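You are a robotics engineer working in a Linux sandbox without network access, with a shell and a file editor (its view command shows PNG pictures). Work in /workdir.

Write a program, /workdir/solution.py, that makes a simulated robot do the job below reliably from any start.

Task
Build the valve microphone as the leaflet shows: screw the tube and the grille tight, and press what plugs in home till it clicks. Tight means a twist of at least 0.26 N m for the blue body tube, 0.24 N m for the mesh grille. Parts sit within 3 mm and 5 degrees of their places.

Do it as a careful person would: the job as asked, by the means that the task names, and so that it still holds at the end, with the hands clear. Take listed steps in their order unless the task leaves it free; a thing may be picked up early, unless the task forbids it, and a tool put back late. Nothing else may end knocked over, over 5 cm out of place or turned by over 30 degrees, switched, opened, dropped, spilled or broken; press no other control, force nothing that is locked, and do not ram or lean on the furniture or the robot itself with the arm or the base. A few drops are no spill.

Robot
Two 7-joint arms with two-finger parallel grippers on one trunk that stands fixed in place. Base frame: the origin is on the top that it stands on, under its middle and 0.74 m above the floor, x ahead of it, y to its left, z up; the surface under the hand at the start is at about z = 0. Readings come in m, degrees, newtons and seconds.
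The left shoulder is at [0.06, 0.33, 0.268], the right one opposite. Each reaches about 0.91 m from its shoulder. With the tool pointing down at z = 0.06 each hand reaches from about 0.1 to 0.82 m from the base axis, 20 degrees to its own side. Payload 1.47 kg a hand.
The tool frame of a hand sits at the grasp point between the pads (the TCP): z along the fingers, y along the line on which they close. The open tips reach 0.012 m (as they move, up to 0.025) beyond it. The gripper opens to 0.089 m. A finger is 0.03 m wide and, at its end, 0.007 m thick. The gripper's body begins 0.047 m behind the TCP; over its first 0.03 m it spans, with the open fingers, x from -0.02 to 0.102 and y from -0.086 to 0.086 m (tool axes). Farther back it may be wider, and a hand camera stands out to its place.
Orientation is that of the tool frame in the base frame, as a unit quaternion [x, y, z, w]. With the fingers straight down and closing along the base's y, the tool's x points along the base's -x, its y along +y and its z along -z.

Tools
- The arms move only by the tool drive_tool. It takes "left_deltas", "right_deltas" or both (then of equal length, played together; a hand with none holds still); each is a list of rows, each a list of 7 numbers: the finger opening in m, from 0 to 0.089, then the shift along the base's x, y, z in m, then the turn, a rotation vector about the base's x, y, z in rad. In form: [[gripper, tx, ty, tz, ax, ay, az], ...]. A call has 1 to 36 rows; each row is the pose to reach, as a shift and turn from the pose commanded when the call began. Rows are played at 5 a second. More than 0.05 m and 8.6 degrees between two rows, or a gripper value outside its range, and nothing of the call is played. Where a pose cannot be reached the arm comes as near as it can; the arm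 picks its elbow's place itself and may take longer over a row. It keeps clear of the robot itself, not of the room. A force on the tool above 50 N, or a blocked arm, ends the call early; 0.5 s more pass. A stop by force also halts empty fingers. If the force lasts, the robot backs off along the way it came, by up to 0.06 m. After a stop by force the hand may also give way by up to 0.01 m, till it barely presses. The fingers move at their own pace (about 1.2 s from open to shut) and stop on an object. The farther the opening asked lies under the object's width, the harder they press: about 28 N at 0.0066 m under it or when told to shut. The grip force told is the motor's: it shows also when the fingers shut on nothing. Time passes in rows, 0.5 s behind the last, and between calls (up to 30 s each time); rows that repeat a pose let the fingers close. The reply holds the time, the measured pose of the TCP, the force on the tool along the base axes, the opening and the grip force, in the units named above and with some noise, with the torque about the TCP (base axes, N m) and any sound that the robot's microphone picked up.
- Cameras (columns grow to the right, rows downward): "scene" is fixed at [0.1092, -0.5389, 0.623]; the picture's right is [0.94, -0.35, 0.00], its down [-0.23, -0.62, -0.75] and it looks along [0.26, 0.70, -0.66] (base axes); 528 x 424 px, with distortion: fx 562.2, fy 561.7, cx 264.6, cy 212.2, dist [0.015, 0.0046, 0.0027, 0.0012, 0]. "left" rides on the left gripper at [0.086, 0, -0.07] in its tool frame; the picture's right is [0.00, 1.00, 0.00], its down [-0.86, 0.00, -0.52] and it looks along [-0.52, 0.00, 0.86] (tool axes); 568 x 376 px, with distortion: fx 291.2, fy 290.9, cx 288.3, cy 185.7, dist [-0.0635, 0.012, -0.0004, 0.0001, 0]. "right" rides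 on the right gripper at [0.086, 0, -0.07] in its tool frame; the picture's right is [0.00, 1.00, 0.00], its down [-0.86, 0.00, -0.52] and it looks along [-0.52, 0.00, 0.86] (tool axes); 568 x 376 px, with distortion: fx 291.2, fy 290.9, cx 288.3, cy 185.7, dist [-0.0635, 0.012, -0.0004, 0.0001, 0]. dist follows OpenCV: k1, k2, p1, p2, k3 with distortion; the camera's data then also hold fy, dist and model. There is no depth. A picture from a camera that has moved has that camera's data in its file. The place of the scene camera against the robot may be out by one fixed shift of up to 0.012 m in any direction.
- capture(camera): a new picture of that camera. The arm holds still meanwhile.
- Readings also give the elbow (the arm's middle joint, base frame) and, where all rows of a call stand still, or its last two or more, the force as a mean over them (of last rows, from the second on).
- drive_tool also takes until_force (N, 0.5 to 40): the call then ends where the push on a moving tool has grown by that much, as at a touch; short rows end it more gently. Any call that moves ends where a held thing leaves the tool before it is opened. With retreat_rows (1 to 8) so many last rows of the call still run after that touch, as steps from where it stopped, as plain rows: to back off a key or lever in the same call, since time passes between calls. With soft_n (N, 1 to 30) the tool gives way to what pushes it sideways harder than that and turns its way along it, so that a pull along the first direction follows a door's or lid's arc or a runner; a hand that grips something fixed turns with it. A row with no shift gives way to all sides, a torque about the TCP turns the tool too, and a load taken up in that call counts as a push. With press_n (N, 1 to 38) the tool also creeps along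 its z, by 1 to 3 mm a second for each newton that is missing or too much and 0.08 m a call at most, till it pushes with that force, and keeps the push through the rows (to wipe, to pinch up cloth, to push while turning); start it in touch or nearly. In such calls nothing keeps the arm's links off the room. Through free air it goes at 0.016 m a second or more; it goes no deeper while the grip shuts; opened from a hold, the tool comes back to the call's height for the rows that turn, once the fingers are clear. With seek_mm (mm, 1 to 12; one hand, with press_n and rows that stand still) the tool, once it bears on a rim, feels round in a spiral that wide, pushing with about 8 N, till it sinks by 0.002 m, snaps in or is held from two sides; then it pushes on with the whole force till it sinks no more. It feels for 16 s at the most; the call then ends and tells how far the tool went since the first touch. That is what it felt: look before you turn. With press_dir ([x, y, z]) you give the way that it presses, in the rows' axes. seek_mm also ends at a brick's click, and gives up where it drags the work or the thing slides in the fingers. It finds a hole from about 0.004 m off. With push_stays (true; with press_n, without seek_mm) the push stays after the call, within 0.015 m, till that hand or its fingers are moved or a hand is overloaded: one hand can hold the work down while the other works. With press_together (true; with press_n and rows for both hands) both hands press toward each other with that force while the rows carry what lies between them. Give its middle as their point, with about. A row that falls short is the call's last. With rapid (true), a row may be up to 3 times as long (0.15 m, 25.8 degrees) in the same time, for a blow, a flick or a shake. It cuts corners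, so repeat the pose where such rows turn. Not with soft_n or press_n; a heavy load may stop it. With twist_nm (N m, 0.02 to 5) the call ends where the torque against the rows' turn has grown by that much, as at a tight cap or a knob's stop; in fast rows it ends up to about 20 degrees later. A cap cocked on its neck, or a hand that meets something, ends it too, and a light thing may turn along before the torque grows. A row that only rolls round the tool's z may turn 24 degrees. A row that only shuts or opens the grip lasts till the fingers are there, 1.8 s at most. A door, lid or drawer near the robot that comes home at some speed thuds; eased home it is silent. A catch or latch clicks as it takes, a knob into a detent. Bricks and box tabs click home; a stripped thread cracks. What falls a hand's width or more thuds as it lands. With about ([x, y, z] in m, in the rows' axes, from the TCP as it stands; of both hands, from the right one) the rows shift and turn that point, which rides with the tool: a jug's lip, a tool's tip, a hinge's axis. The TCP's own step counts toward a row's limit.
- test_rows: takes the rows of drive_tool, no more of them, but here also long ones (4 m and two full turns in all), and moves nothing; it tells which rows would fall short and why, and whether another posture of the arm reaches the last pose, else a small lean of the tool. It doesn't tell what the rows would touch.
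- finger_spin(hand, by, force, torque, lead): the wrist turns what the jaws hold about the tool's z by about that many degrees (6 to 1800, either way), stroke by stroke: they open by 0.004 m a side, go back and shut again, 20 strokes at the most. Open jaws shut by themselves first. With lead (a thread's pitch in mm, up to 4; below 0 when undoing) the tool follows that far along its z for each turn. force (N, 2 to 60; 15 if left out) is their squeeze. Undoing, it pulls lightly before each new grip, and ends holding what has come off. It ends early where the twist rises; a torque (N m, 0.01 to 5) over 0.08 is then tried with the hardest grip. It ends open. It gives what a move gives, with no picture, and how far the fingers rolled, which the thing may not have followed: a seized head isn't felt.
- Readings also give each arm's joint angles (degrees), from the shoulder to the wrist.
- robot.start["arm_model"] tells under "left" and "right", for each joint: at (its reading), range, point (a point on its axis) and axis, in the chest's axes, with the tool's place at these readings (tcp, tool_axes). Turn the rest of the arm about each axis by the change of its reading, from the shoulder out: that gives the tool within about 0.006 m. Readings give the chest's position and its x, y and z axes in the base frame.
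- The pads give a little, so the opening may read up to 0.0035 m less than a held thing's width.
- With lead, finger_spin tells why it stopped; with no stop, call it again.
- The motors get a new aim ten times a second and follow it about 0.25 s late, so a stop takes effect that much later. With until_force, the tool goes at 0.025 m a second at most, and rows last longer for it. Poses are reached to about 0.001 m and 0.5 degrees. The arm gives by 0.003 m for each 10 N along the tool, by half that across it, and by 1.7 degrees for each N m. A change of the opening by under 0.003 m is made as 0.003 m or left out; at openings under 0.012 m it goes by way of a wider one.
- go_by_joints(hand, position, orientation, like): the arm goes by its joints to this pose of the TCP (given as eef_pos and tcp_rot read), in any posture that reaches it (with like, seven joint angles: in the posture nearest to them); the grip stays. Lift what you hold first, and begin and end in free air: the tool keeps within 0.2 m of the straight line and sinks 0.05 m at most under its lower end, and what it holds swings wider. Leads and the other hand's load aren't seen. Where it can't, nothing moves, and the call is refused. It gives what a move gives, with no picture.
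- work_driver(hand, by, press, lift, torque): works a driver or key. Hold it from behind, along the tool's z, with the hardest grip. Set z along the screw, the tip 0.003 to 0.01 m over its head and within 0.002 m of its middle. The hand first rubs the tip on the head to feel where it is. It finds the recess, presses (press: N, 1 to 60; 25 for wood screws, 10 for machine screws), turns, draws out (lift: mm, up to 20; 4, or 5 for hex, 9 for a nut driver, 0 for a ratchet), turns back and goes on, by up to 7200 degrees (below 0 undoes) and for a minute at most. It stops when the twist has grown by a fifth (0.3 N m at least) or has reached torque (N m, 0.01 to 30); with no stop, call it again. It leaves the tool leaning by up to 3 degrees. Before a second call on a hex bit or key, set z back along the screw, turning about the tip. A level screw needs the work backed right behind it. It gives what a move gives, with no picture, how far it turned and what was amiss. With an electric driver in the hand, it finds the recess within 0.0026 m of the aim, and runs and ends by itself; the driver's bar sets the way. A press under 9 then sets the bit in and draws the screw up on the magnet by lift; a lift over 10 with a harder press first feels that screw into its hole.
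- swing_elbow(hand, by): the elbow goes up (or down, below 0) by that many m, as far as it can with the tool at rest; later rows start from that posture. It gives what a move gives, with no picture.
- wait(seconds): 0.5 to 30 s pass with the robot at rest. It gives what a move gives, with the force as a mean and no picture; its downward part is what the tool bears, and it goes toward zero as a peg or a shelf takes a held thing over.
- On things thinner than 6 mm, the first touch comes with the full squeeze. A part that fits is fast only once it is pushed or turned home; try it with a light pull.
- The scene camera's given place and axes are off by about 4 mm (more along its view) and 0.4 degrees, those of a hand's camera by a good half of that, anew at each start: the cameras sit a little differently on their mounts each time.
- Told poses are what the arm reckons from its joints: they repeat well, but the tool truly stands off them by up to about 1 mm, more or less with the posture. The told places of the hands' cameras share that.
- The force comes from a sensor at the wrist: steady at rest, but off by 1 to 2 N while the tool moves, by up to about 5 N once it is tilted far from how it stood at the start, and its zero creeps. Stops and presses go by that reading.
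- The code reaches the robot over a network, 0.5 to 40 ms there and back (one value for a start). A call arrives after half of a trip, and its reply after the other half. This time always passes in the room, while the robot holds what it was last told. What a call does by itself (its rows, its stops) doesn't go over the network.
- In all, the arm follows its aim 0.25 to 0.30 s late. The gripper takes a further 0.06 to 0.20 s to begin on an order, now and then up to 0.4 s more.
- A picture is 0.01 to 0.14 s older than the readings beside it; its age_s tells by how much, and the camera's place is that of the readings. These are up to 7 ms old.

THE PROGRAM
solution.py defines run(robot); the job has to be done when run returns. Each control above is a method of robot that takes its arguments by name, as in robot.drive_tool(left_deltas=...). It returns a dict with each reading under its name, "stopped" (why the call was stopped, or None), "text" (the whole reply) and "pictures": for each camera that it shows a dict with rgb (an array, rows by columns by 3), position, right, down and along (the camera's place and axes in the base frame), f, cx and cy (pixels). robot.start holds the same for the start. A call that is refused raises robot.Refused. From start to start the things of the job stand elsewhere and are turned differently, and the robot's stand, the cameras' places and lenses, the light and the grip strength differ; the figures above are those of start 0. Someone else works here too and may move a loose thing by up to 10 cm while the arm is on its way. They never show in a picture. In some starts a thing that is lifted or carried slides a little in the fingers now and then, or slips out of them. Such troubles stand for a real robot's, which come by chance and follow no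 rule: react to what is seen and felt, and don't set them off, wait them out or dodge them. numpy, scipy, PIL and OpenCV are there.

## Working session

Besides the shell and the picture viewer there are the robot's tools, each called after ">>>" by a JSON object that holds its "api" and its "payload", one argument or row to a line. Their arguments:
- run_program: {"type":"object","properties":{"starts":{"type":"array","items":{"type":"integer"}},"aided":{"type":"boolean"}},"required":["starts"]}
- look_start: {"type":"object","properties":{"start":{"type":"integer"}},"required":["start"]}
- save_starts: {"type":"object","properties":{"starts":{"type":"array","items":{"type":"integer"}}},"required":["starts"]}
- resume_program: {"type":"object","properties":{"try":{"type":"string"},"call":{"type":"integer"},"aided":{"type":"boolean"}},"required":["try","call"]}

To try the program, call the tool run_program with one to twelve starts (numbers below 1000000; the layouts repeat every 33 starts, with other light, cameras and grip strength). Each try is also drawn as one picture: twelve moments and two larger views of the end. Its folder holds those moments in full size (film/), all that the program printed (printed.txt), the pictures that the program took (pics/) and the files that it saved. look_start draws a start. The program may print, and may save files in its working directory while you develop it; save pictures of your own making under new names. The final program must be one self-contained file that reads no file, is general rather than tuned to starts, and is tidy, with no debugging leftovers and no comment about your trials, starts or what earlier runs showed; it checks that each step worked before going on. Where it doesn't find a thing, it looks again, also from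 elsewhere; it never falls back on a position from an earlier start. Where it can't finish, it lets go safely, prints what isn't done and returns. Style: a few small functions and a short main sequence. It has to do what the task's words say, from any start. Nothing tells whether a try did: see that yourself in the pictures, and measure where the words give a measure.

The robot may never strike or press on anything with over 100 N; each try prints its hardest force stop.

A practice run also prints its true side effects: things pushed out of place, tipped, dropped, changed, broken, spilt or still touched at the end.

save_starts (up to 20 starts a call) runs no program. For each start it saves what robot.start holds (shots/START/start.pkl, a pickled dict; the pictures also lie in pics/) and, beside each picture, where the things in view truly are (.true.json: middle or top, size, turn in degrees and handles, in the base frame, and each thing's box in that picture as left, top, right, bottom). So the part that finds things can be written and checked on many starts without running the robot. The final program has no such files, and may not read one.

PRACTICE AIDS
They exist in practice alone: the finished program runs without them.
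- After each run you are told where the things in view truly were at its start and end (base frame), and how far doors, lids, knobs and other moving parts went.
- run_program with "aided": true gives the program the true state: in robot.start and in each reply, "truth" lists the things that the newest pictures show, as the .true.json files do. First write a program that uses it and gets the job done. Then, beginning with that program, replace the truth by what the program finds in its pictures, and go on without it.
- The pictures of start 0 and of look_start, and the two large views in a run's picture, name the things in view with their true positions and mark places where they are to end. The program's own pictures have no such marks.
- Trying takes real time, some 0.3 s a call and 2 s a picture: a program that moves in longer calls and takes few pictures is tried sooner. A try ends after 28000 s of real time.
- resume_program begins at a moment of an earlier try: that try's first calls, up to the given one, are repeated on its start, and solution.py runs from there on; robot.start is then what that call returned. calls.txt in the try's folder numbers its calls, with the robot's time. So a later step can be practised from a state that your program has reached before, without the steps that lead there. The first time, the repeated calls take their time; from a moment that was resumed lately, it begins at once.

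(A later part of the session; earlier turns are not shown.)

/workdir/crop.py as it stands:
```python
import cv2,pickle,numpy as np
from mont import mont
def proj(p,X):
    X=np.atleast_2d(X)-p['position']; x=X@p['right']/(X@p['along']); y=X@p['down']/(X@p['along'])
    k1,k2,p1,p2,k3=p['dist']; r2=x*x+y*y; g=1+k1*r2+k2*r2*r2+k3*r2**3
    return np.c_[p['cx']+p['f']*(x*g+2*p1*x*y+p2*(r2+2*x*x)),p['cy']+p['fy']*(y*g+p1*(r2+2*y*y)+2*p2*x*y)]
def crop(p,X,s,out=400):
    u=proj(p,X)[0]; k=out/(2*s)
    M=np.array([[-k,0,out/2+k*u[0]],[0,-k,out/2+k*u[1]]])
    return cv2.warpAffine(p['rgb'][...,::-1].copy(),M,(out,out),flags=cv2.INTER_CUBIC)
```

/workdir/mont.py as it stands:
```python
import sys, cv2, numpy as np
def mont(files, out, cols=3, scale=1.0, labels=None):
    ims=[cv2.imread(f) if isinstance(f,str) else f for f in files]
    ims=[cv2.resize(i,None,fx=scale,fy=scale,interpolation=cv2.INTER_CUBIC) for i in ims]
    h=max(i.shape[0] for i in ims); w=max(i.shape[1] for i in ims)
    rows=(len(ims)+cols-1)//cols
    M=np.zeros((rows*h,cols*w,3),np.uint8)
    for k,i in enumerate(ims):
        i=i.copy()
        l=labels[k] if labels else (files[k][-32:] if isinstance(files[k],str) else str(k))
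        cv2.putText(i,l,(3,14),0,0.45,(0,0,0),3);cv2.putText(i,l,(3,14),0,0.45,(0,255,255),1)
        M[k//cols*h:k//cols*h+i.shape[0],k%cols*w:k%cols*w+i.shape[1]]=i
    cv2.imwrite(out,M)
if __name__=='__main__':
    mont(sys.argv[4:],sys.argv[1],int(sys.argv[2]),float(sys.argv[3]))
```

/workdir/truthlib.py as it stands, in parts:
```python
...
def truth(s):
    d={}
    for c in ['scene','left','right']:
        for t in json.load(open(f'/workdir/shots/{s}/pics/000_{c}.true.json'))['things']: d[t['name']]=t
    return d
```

View /workdir/v/a.png

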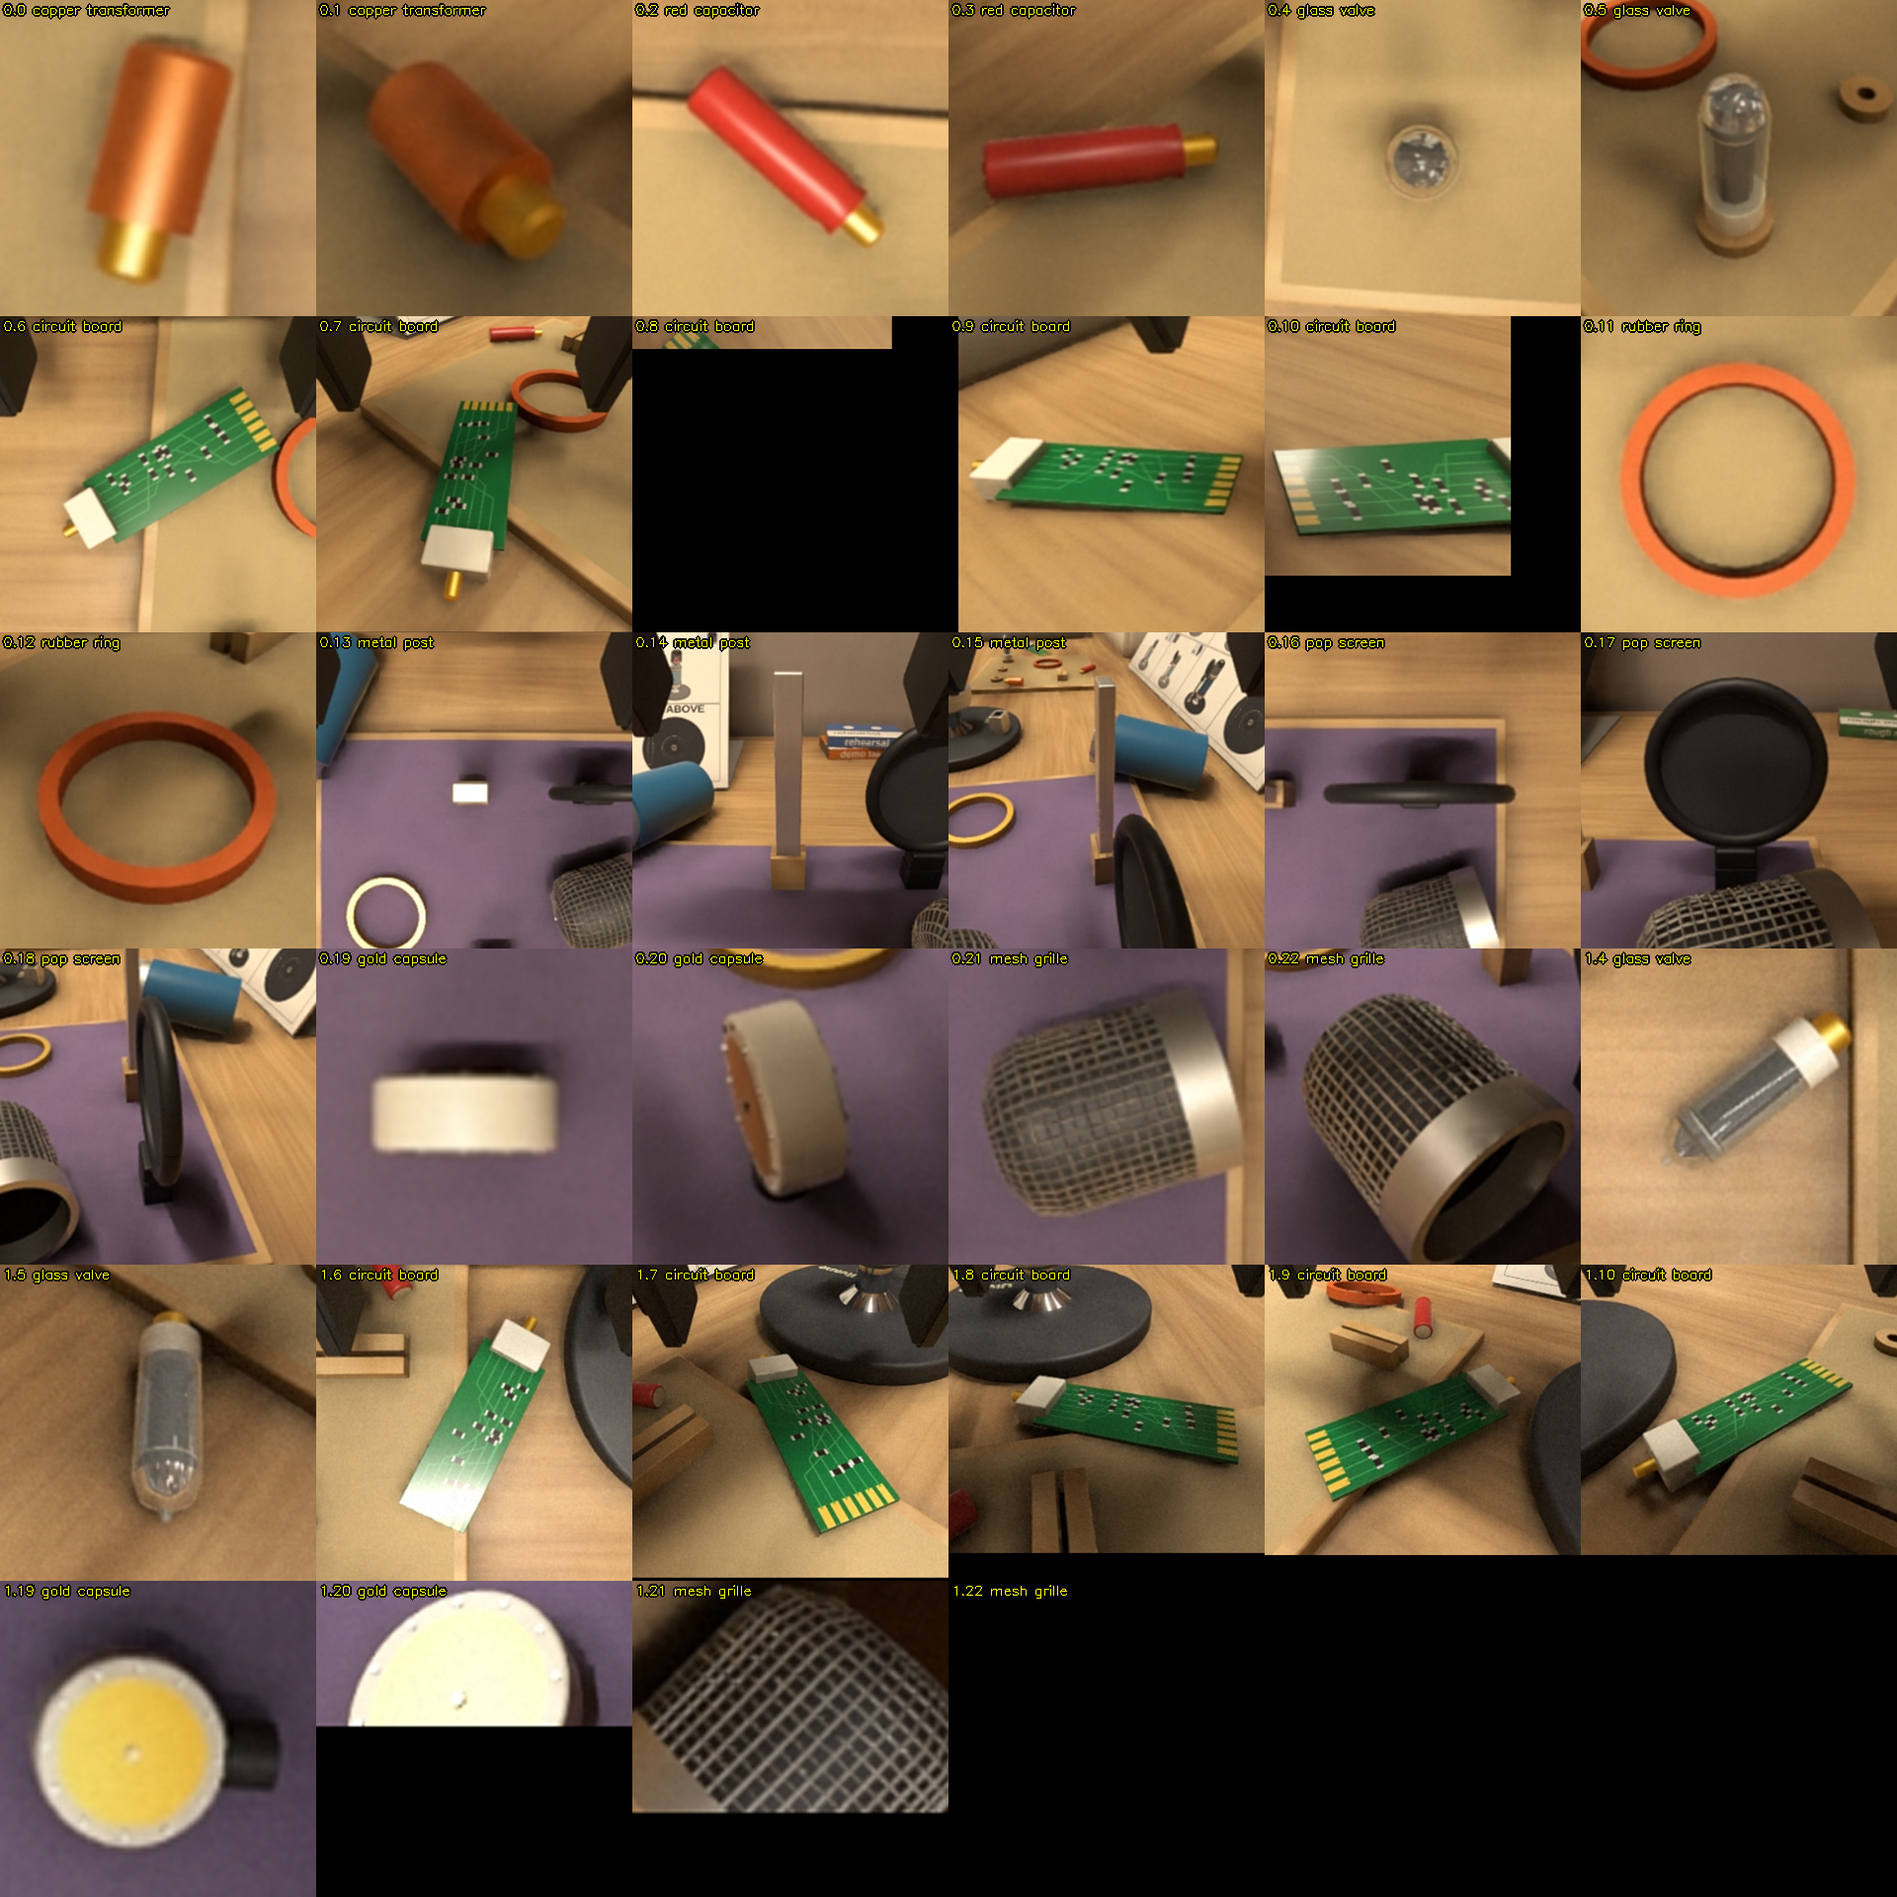

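```bash
cd /workdir
python3 - <<'E'
import pickle,numpy as np,cv2
from scipy.spatial.transform import Rotation as Rot
from mont import mont
ims=[];lab=[]
for s in range(40):
    d=pickle.load(open(f'shots/{s}/start.pkl','rb'))
    for h in ('left','right'):
        p=d['pictures'][h]; R=Rot.from_quat(d[h+'_tcp_rot']).as_matrix()
        if s<10: print(s,h,np.round(R.T@(p['position']-d[h+'_eef_pos'])*1000,1),np.round(R.T@p['along'],4),np.round(R.T@p['right'],4),p['f'],p['cx'],p['cy'],p['dist'],p['rgb'].shape,np.round(d[h+'_eef_pos'],2),d[h+'_tcp_rot'])
        if (s%2==0)==(h=='left') and s<36: ims.append(p['rgb'][::-1,::-1,::-1].copy()); lab.append(f'{s} {h}')
mont(ims,'v/a.png',6,0.5,lab)
print(sorted({(pickle.load(open(f'shots/{s}/start.pkl','rb'))['pictures']['left']['f']) for s in range(40)}))
print({tuple(np.round(pickle.load(open(f'shots/{s}/start.pkl','rb'))['chest position'],3)) for s in range(40)})
E
```

```text
0 left [ 84.5   0.5 -71.1] [-5.162e-01  8.000e-04  8.564e-01] [-2.e-04  1.e+00 -1.e-03] 291.2 288.3 185.7 [-0.0635  0.012  -0.0004  0.0001  0.    ] (376, 568, 3) [0.36 0.54 0.36] [0.0, 1.0, 0.0, 0.0]
0 right [ 85.8   0.6 -71.1] [-0.5167  0.0011  0.8562] [ 0.      1.     -0.0014] 291.2 288.3 185.7 [-0.0635  0.012  -0.0004  0.0001  0.    ] (376, 568, 3) [0.39 0.07 0.33] [0.0, 1.0, 0.0, 0.0]
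1 left [ 85.2  -0.9 -71.2] [-0.5178  0.002   0.8555] [-1.0e-04  1.0e+00 -2.6e-03] 291.2 288.3 185.7 [-0.0635  0.012  -0.0004  0.0001  0.    ] (376, 568, 3) [0.39 0.25 0.35] [0.0, 1.0, -0.002, 0.001]
1 right [ 85.2  -0.1 -71. ] [-5.182e-01  7.000e-04  8.553e-01] [-0.001   1.     -0.0014] 291.2 288.3 185.7 [-0.0635  0.012  -0.0004  0.0001  0.    ] (376, 568, 3) [ 0.45 -0.11  0.26] [0.0, 1.0, 0.0, 0.0]
2 left [ 85.4   0.6 -70.9] [-0.5189 -0.0013  0.8548] [-1.2e-03  1.0e+00  8.0e-04] 291.2 288.3 185.7 [-0.0635  0.012  -0.0004  0.0001  0.    ] (376, 568, 3) [0.39 0.51 0.28] [0.001, 1.0, 0.0, 0.0]
2 right [ 85.8   0.1 -70.8] [-0.5185 -0.0014  0.855 ] [-2.1e-03  1.0e+00  5.0e-04] 291.2 288.3 185.7 [-0.0635  0.012  -0.0004  0.0001  0.    ] (376, 568, 3) [0.46 0.01 0.28] [0.0, 1.0, 0.0, 0.0]
3 left [ 86.   -0.9 -70.9] [-0.5177  0.0022  0.8556] [ 0.0017  1.     -0.0015] 291.2 288.3 185.7 [-0.0635  0.012  -0.0004  0.0001  0.    ] (376, 568, 3) [0.38 0.09 0.31] [0.001, 1.0, 0.0, 0.0]
3 right [ 85.3   0.2 -71. ] [-0.5175  0.0014  0.8557] [ 0.0012  1.     -0.001 ] 291.2 288.3 185.7 [-0.0635  0.012  -0.0004  0.0001  0.    ] (376, 568, 3) [ 0.34 -0.2   0.35] [0.001, 1.0, -0.001, 0.0]
4 left [ 86.4   0.3 -70.8] [-5.166e-01  6.000e-04  8.563e-01] [ 1.1e-03  1.0e+00 -1.0e-04] 291.2 288.3 185.7 [-0.0635  0.012  -0.0004  0.0001  0.    ] (376, 568, 3) [0.44 0.49 0.3 ] [0.0, 1.0, 0.0, 0.0]
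4 right [ 85.7  -0.2 -70.8] [-5.164e-01  1.000e-04  8.563e-01] [1.5e-03 1.0e+00 8.0e-04] 291.2 288.3 185.7 [-0.0635  0.012  -0.0004  0.0001  0.    ] (376, 568, 3) [0.46 0.03 0.35] [0.0, 1.0, 0.0, 0.0]
5 left [ 86.9  -0.5 -71.2] [-5.180e-01  8.000e-04  8.554e-01] [2.8e-03 1.0e+00 7.0e-04] 291.2 288.3 185.7 [-0.0635  0.012  -0.0004  0.0001  0.    ] (376, 568, 3) [0.44 0.13 0.25] [0.001, 1.0, 0.0, 0.0]
5 right [ 85.7  -0.3 -71.1] [-0.5182  0.001   0.8552] [ 1.3e-03  1.0e+00 -3.0e-04] 291.2 288.3 185.7 [-0.0635  0.012  -0.0004  0.0001  0.    ] (376, 568, 3) [ 0.41 -0.21  0.29] [0.0, 1.0, 0.0, 0.0]
6 left [ 86.    1.  -71.5] [-5.164e-01 -2.000e-04  8.563e-01] [-8.e-04  1.e+00 -2.e-04] 291.2 288.3 185.7 [-0.0635  0.012  -0.0004  0.0001  0.    ] (376, 568, 3) [0.39 0.03 0.29] [0.0, 1.0, 0.0, 0.001]
6 right [ 85.8  -0.2 -71. ] [-5.171e-01  1.000e-04  8.560e-01] [ 1.e-04  1.e+00 -1.e-04] 291.2 288.3 185.7 [-0.0635  0.012  -0.0004  0.0001  0.    ] (376, 568, 3) [ 0.41 -0.34  0.27] [0.0, 1.0, 0.001, -0.001]
7 left [ 84.8   0.7 -71.2] [-0.517   0.0018  0.856 ] [-2.0e-04  1.0e+00 -2.3e-03] 291.2 288.3 185.7 [-0.0635  0.012  -0.0004  0.0001  0.    ] (376, 568, 3) [0.43 0.18 0.3 ] [0.001, 1.0, 0.0, -0.001]
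7 right [ 85.9   0.2 -71.4] [-0.5158  0.0021  0.8568] [ 7.e-04  1.e+00 -2.e-03] 291.2 288.3 185.7 [-0.0635  0.012  -0.0004  0.0001  0.    ] (376, 568, 3) [ 0.37 -0.13  0.36] [0.0, 1.0, -0.001, 0.0]
8 left [ 87.    0.8 -71.3] [-5.17e-01 -6.00e-04  8.56e-01] [-6.e-04  1.e+00  3.e-04] 291.2 288.3 185.7 [-0.0635  0.012  -0.0004  0.0001  0.    ] (376, 568, 3) [0.35 0.17 0.36] [0.0, 1.0, 0.001, 0.0]
8 right [ 85.9  -0.4 -71.3] [-5.165e-01 -2.000e-04  8.563e-01] [-6.e-04  1.e+00 -1.e-04] 291.2 288.3 185.7 [-0.0635  0.012  -0.0004  0.0001  0.    ] (376, 568, 3) [ 0.45 -0.1   0.28] [0.0, 1.0, 0.0, 0.0]
9 left [ 86.5  -0.8 -71.1] [-5.163e-01  5.000e-04  8.565e-01] [ 2.e-04  1.e+00 -5.e-04] 291.2 288.3 185.7 [-0.0635  0.012  -0.0004  0.0001  0.    ] (376, 568, 3) [0.38 0.09 0.3 ] [0.001, 1.0, 0.0, 0.0]
9 right [ 85.4  -0.5 -71. ] [-5.158e-01 -5.000e-04  8.567e-01] [-3.e-04  1.e+00  4.e-04] 291.2 288.3 185.7 [-0.0635  0.012  -0.0004  0.0001  0.    ] (376, 568, 3) [ 0.41 -0.34  0.27] [-0.001, 1.0, -0.001, -0.001]
[291.2]
{(np.float64(0.0), np.float64(-0.0), np.float64(0.268))}
```

View /workdir/v/a.png

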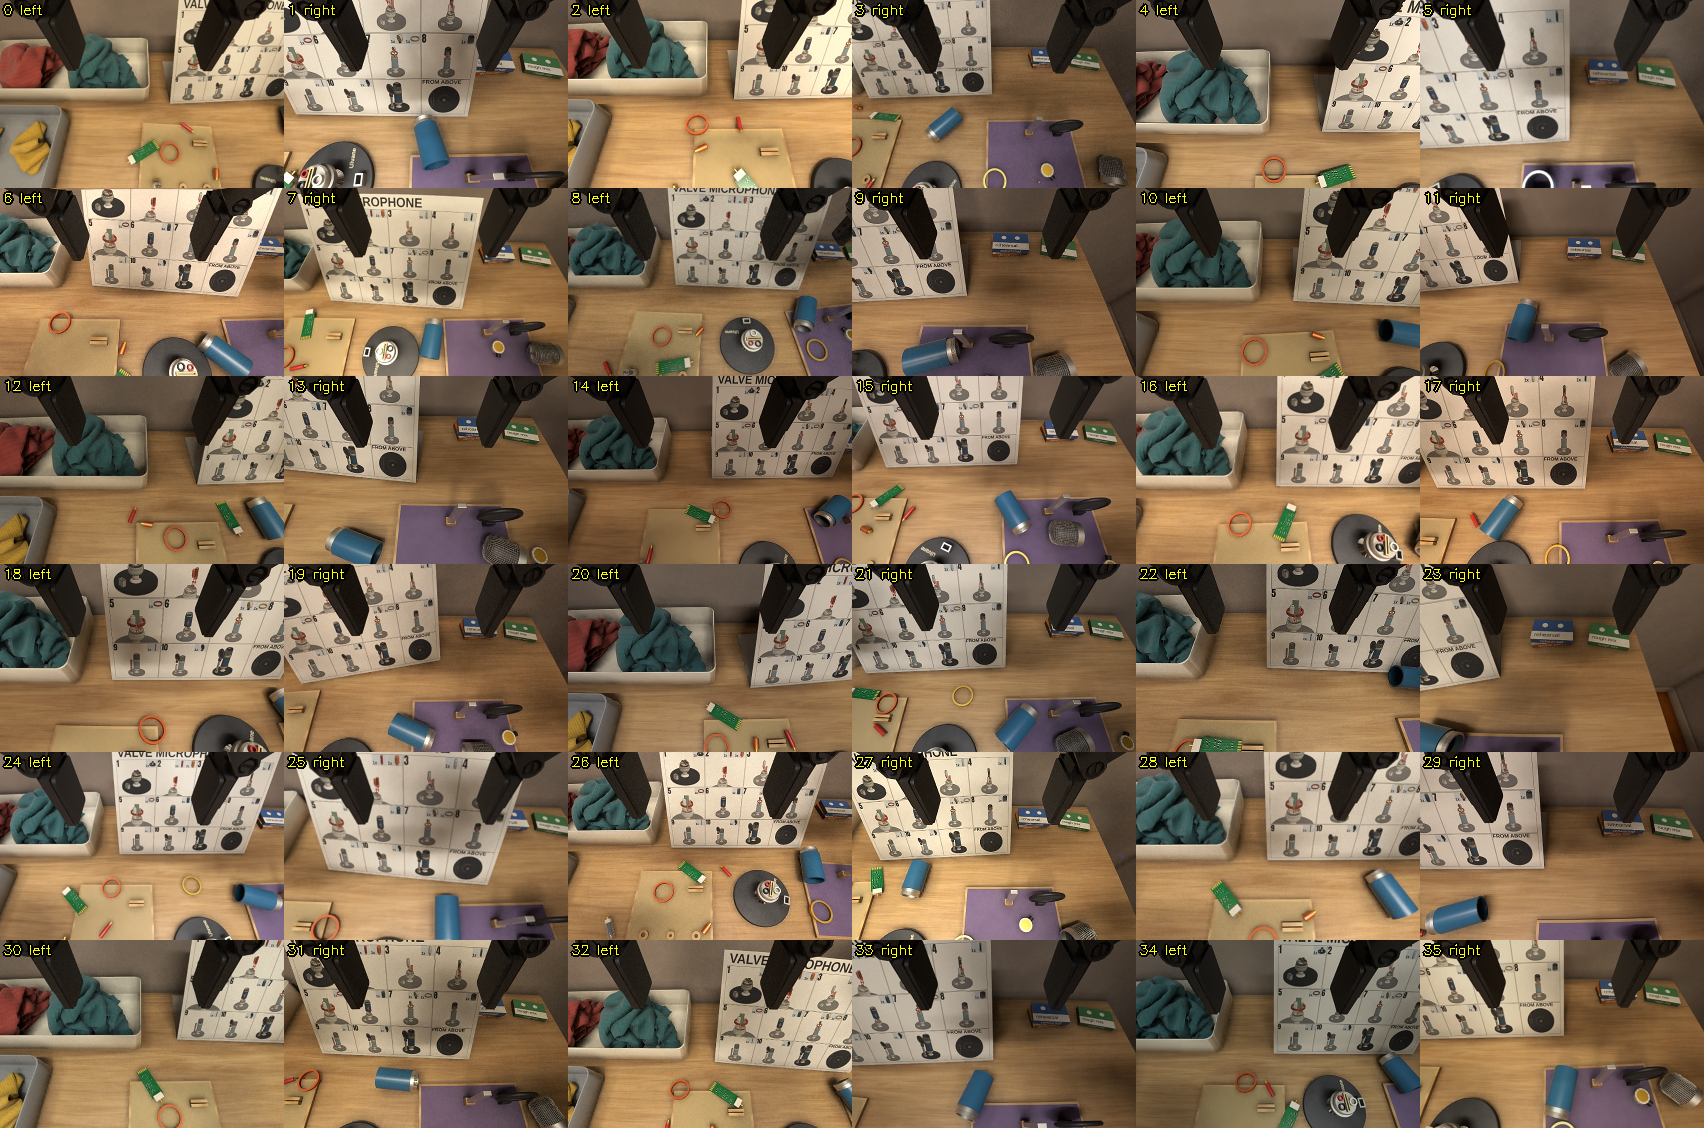

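```bash
cd /workdir; python3 - <<'E'
import pickle,numpy as np,cv2
from scipy.spatial.transform import Rotation as Rot
from mont import mont
st=pickle.load(open('shots/0/start.pkl','rb'))
L=pickle.load(open('runs/005_start0/log.pkl','rb'))
def fk(m,q):
    T=np.eye(4)
    for i in range(7):
        a=np.array(m['axis'][i]);a/=np.linalg.norm(a); R=Rot.from_rotvec(a*np.radians(q[i]-m['at'][i])).as_matrix(); p=np.array(m['point'][i])
        A=np.eye(4);A[:3,:3]=R;A[:3,3]=p-R@p; T=T@A
    return T[:3,:3]@m['tcp']+T[:3,3]+[0,0,0.268]
for n,h,az,el,r in L[::2]:
    w=r['w']; p=r['pictures'][h]; R=Rot.from_quat(w[h+'_tcp_rot']).as_matrix()
    print(h,np.round(1000*(fk(st['arm_model'][h],w[h+'_joint angles'])-w[h+'_eef_pos']),1),np.round(R.T@(p['position']-w[h+'_eef_pos'])*1000,1),np.round(R.T@p['along'],4),np.round(R.T@p['right'],4),w[h+'_joint angles'])
ims=[]
for s in range(12):
    d=pickle.load(open(f'shots/{s}/start.pkl','rb'))
    im=d['pictures']['left']['rgb'][220:376,60:220,::-1].copy(); im=(255*(im/255.)**0.6).astype(np.uint8)
    im=cv2.resize(im,None,fx=2,fy=2,interpolation=cv2.INTER_CUBIC); cv2.drawMarker(im,(212,30),(0,0,255),0,10); ims.append(im)
mont(ims,'v/a.png',6,1)
E
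```

```text
left [-0.1 -0.1  0.3] [ 85.4   0.4 -71.6] [-0.5147  0.001   0.8573] [ 1.e-03  1.e+00 -5.e-04] [-97.3, -85.5, 89.3, 136.8, 61.6, 104.7, 123.1]
left [0.  0.1 0.2] [ 85.2   0.2 -71.5] [-0.5177  0.0011  0.8556] [ 0.      1.     -0.0013] [-123.3, -79.1, 94.9, 109.4, 57.6, 100.8, 127.8]
left [ 0.  -0.4 -0. ] [ 85.4   0.2 -71.5] [-5.170e-01  2.000e-04  8.559e-01] [1.3e-03 1.0e+00 7.0e-04] [-122.0, -50.3, 95.9, 138.7, 34.5, 71.1, 122.2]
left [ 0.2 -0.4 -0. ] [ 85.1   0.4 -71.4] [-5.158e-01 -5.000e-04  8.567e-01] [0.e+00 1.e+00 8.e-04] [31.9, 40.1, -60.9, 121.3, 20.9, 67.5, 135.9]
left [0.2 0.  0.1] [ 86.    0.7 -71.1] [-5.178e-01  1.000e-04  8.556e-01] [7.e-04 1.e+00 4.e-04] [-30.0, 4.4, -11.8, 138.8, 18.1, 57.4, 25.5]
left [ 0.1 -0.1  0.1] [ 86.    0.1 -71.2] [-0.5171 -0.0017  0.8559] [-0.0012  1.      0.0012] [-38.1, 7.1, 3.7, 134.6, -2.7, 62.0, -2.5]
left [-0.4 -0.4 -0.6] [ 85.2   0.9 -70.8] [-0.5156 -0.0011  0.8569] [-0.      1.      0.0012] [-36.4, -7.9, 13.0, 161.1, 35.0, 27.0, 75.1]
right [-0.1 -0.5  0.1] [ 85.6  -0.2 -71.1] [-5.156e-01  7.000e-04  8.569e-01] [ 0.e+00  1.e+00 -9.e-04] [23.2, -17.8, 32.1, 156.8, -45.8, 25.6, -84.6]
right [-0.1  0.4  0.1] [ 86.4   0.1 -70.5] [-5.167e-01  6.000e-04  8.561e-01] [ 1.1e-03  1.0e+00 -1.0e-04] [-34.6, 27.3, 65.5, 111.6, -8.3, 82.7, -142.9]
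right [0.1 0.1 0.4] [ 85.1   0.6 -70.8] [-5.166e-01 -2.000e-04  8.563e-01] [-1.1000e-03  1.0001e+00 -4.0000e-04] [-16.6, -31.3, 31.4, 157.6, 56.7, 53.2, 75.4]
right [-0.2  0.1 -0. ] [ 85.3   0.1 -70.8] [-5.171e-01 -1.000e-04  8.559e-01] [-9.e-04  1.e+00 -4.e-04] [109.6, -38.4, -65.9, 161.4, -56.0, 35.2, -158.1]
right [0.6 0.1 0.4] [ 85.5   0.3 -70.6] [-5.183e-01  5.000e-04  8.552e-01] [ 2.e-04  1.e+00 -6.e-04] [-19.5, -45.7, 62.3, 162.6, 67.2, 51.8, 99.1]
```

View /workdir/v/a.png

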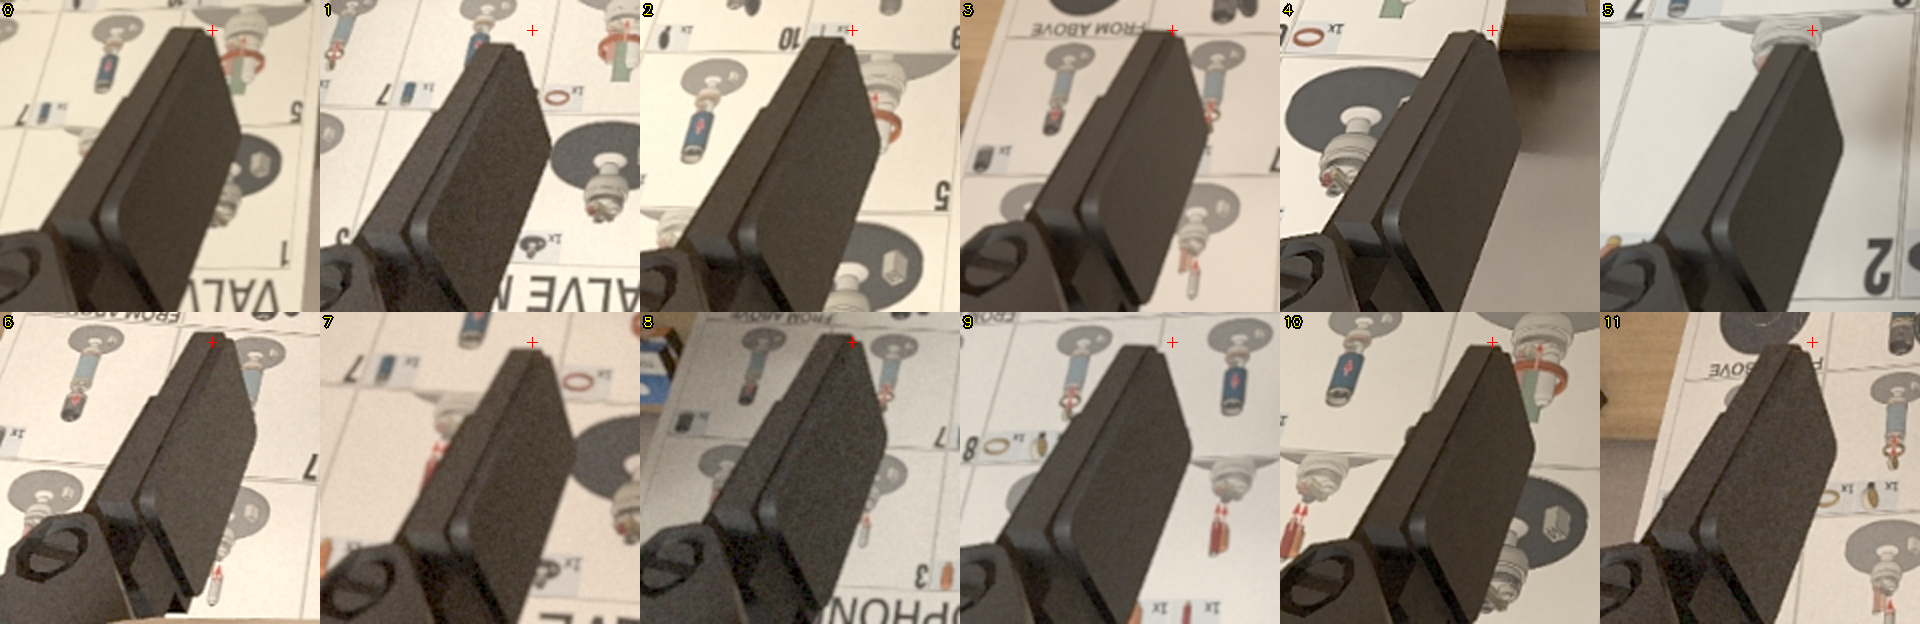

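```bash
cd /workdir; cat > solution.py <<'E'
import numpy as np, cv2, pickle, time
from scipy.spatial.transform import Rotation as Rot
CAM_P=np.array([0.086,0,-0.07]); a=np.radians(31.1)
CAM_R=np.array([[0,-np.cos(a),-np.sin(a)],[1,0,0],[0,-np.sin(a),np.cos(a)]])
def cam_pose(target, az, el, dist):
    az,el=np.radians(az),np.radians(el)
    along=np.array([np.cos(az)*np.cos(el),np.sin(az)*np.cos(el),-np.sin(el)])
    d=np.array([np.cos(az)*np.sin(el),np.sin(az)*np.sin(el),np.cos(el)])
    Rc=np.c_[np.cross(d,along),d,along]
    R=Rc@CAM_R.T
    return np.array(target)-along*dist-R@CAM_P, R
def run(robot):
    log=[]; t0=time.time()
    def go(hand,p,R):
        try:
            return robot.go_by_joints(hand=hand,position=[float(x) for x in p],orientation=[float(x) for x in Rot.from_matrix(R).as_quat()])
        except robot.Refused as e:
            print('refused',e)
    def snap(hand,name):
        w=robot.wait(seconds=0.5)
        r=robot.capture(camera=hand); r.pop('text'); r['w']=w; log.append((name,hand,0,0,r))
    D=np.diag([-1.,1,-1])
    go('right',[0.35,-0.45,0.35],D)
    go('left',[0.33,0.12,0.33],np.array([[0,1,0],[1,0,0],[0,0,-1.]]))
    for w in (0.089,0.052,0.014):
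        robot.drive_tool(left_deltas=[[w,0,0,0,0,0,0]]*2)
        go('right',*cam_pose([0.33,0.12,0.39],90,0,0.3)); snap('right','g%g'%w)
    go('right',[0.35,-0.45,0.35],D)
    go('left',[0.33,0.12,0.33],np.array([[1,0,0],[0,-1,0],[0,0,-1.]]))
    go('right',*cam_pose([0.35,0.12,0.42],90,0,0.33)); snap('right','side')
    r=robot.capture(camera='scene')
    print(time.time()-t0, __file__ if '__file__' in globals() else None)
    import os; print(os.getcwd(), os.listdir('.'), os.cpu_count())
    pickle.dump(log,open('log.pkl','wb'))
E
```

```text
(no output)
```

>>> {"api": "run_program", "payload": {
  "starts": [0]
}}

```text
start 0: the program ran to its end; ended at 26 s after 20 calls; force stops 0; side effects: none; picture: runs/006_start0/film.png
truly, at the start (base frame, m): microphone base middle [0.232, 0.176, 0.042], turned 75.0 degrees; rubber ring middle [0.344, 0.457, 0.013], turned 27.0 degrees; brass ring middle [0.282, 0.014, 0.013], turned 2.0 degrees; copper transformer middle [0.288, 0.342, 0.016], turned 74.0 degrees; red capacitor middle [0.413, 0.397, 0.014], turned 138.0 degrees; glass valve middle [0.265, 0.497, 0.037], turned -94.0 degrees; circuit board middle [0.344, 0.532, 0.011], turned -149.0 degrees; blue body tube middle [0.427, 0.061, 0.033], turned -21.0 degrees; gold capsule middle [0.25, -0.06, 0.03], turned -90.0 degrees; mesh grille middle [0.297, -0.133, 0.036], turned 119.0 degrees; metal post middle [0.37, -0.047, 0.072], turned -90.0 degrees; pop screen middle [0.37, -0.13, 0.062], turned -90.0 degrees; purple parts board middle [0.31, -0.055, 0.017], turned -90.0 degrees; microphone leaflet middle [0.606, 0.234, 0.133], turned -87.0 degrees; beige parts board middle [0.321, 0.433, 0.011], turned -94.0 degrees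; teal t-shirt middle [0.614, 0.683, 0.048], its own corners (two of the hem, then the upper outer ends) [[0.52, 0.674, 0.008], [0.624, 0.702, 0.006], [0.533, 0.554, 0.016], [0.545, 0.742, 0.005]], the middle of its top edge [0.724, 0.65, 0.009], 12% lying open
truly, at the end (base frame, m): microphone base middle [0.232, 0.176, 0.042], turned 75.0 degrees; rubber ring middle [0.344, 0.457, 0.013], turned 27.0 degrees; brass ring middle [0.282, 0.014, 0.013], turned 2.0 degrees; copper transformer middle [0.288, 0.342, 0.016], turned 74.0 degrees; red capacitor middle [0.413, 0.397, 0.014], turned 138.0 degrees; glass valve middle [0.265, 0.497, 0.037], turned -94.0 degrees; circuit board middle [0.344, 0.532, 0.011], turned -149.0 degrees; blue body tube middle [0.427, 0.061, 0.033], turned -21.0 degrees; gold capsule middle [0.25, -0.06, 0.03], turned -90.0 degrees; mesh grille middle [0.297, -0.133, 0.036], turned 119.0 degrees; metal post middle [0.37, -0.047, 0.072], turned -90.0 degrees; pop screen middle [0.37, -0.13, 0.062], turned -90.0 degrees; purple parts board middle [0.31, -0.055, 0.017], turned -90.0 degrees; microphone leaflet middle [0.606, 0.234, 0.133], turned -87.0 degrees
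17.21328639984131 solution.py
/workdir/runs/006_start0 ['.link', 'solution.py', 'printed.txt', 'pics'] 2
```

```bash
cd /workdir; cat > grid.py <<'E'
import pickle,cv2,numpy as np,sys
from scipy.spatial.transform import Rotation as Rot
from crop import proj
from mont import mont
L=pickle.load(open(sys.argv[1],'rb')); ims=[]
for n,h,_,_,r in L:
    w=r['w']; p=r['pictures'][h]; R=Rot.from_quat(w['left_tcp_rot']).as_matrix(); t=np.array(w['left_eef_pos'])
    a=np.arange(-110,110.1,0.4)/1000; z=np.arange(-200,40.1,0.4)/1000
    if n=='side': a=a+0.03;z=z-0.0
    A,Z=np.meshgrid(a,z); P=np.c_[A.ravel()*(n=='side'),A.ravel()*(n!='side'),Z.ravel()]
    uv=proj(p,P@R.T+t).astype(np.float32).reshape(*A.shape,2)
    im=cv2.remap(p['rgb'][...,::-1].copy(),uv[...,0],uv[...,1],cv2.INTER_CUBIC); im=(255*(im/255.)**0.6).astype(np.uint8)
    for v in range(-200,141,20):
        i=int(round((v/1000-a[0])/0.0004)); j=int(round((v/1000-z[0])/0.0004))
        if 0<=i<im.shape[1]: im[::4,i]=(0,255,0); cv2.putText(im,str(v),(i-10,im.shape[0]-4),0,0.35,(0,0,255))
        if 0<=j<im.shape[0]: im[j,::4]=(0,255,0); cv2.putText(im,str(v),(0,j),0,0.35,(0,0,255))
    ims.append(im)
mont(ims,'v/a.png',2,1.0)
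E
d=$(ls -d runs/* | tail -1); python3 grid.py $d/log.pkl
```

```text
(no output)
```

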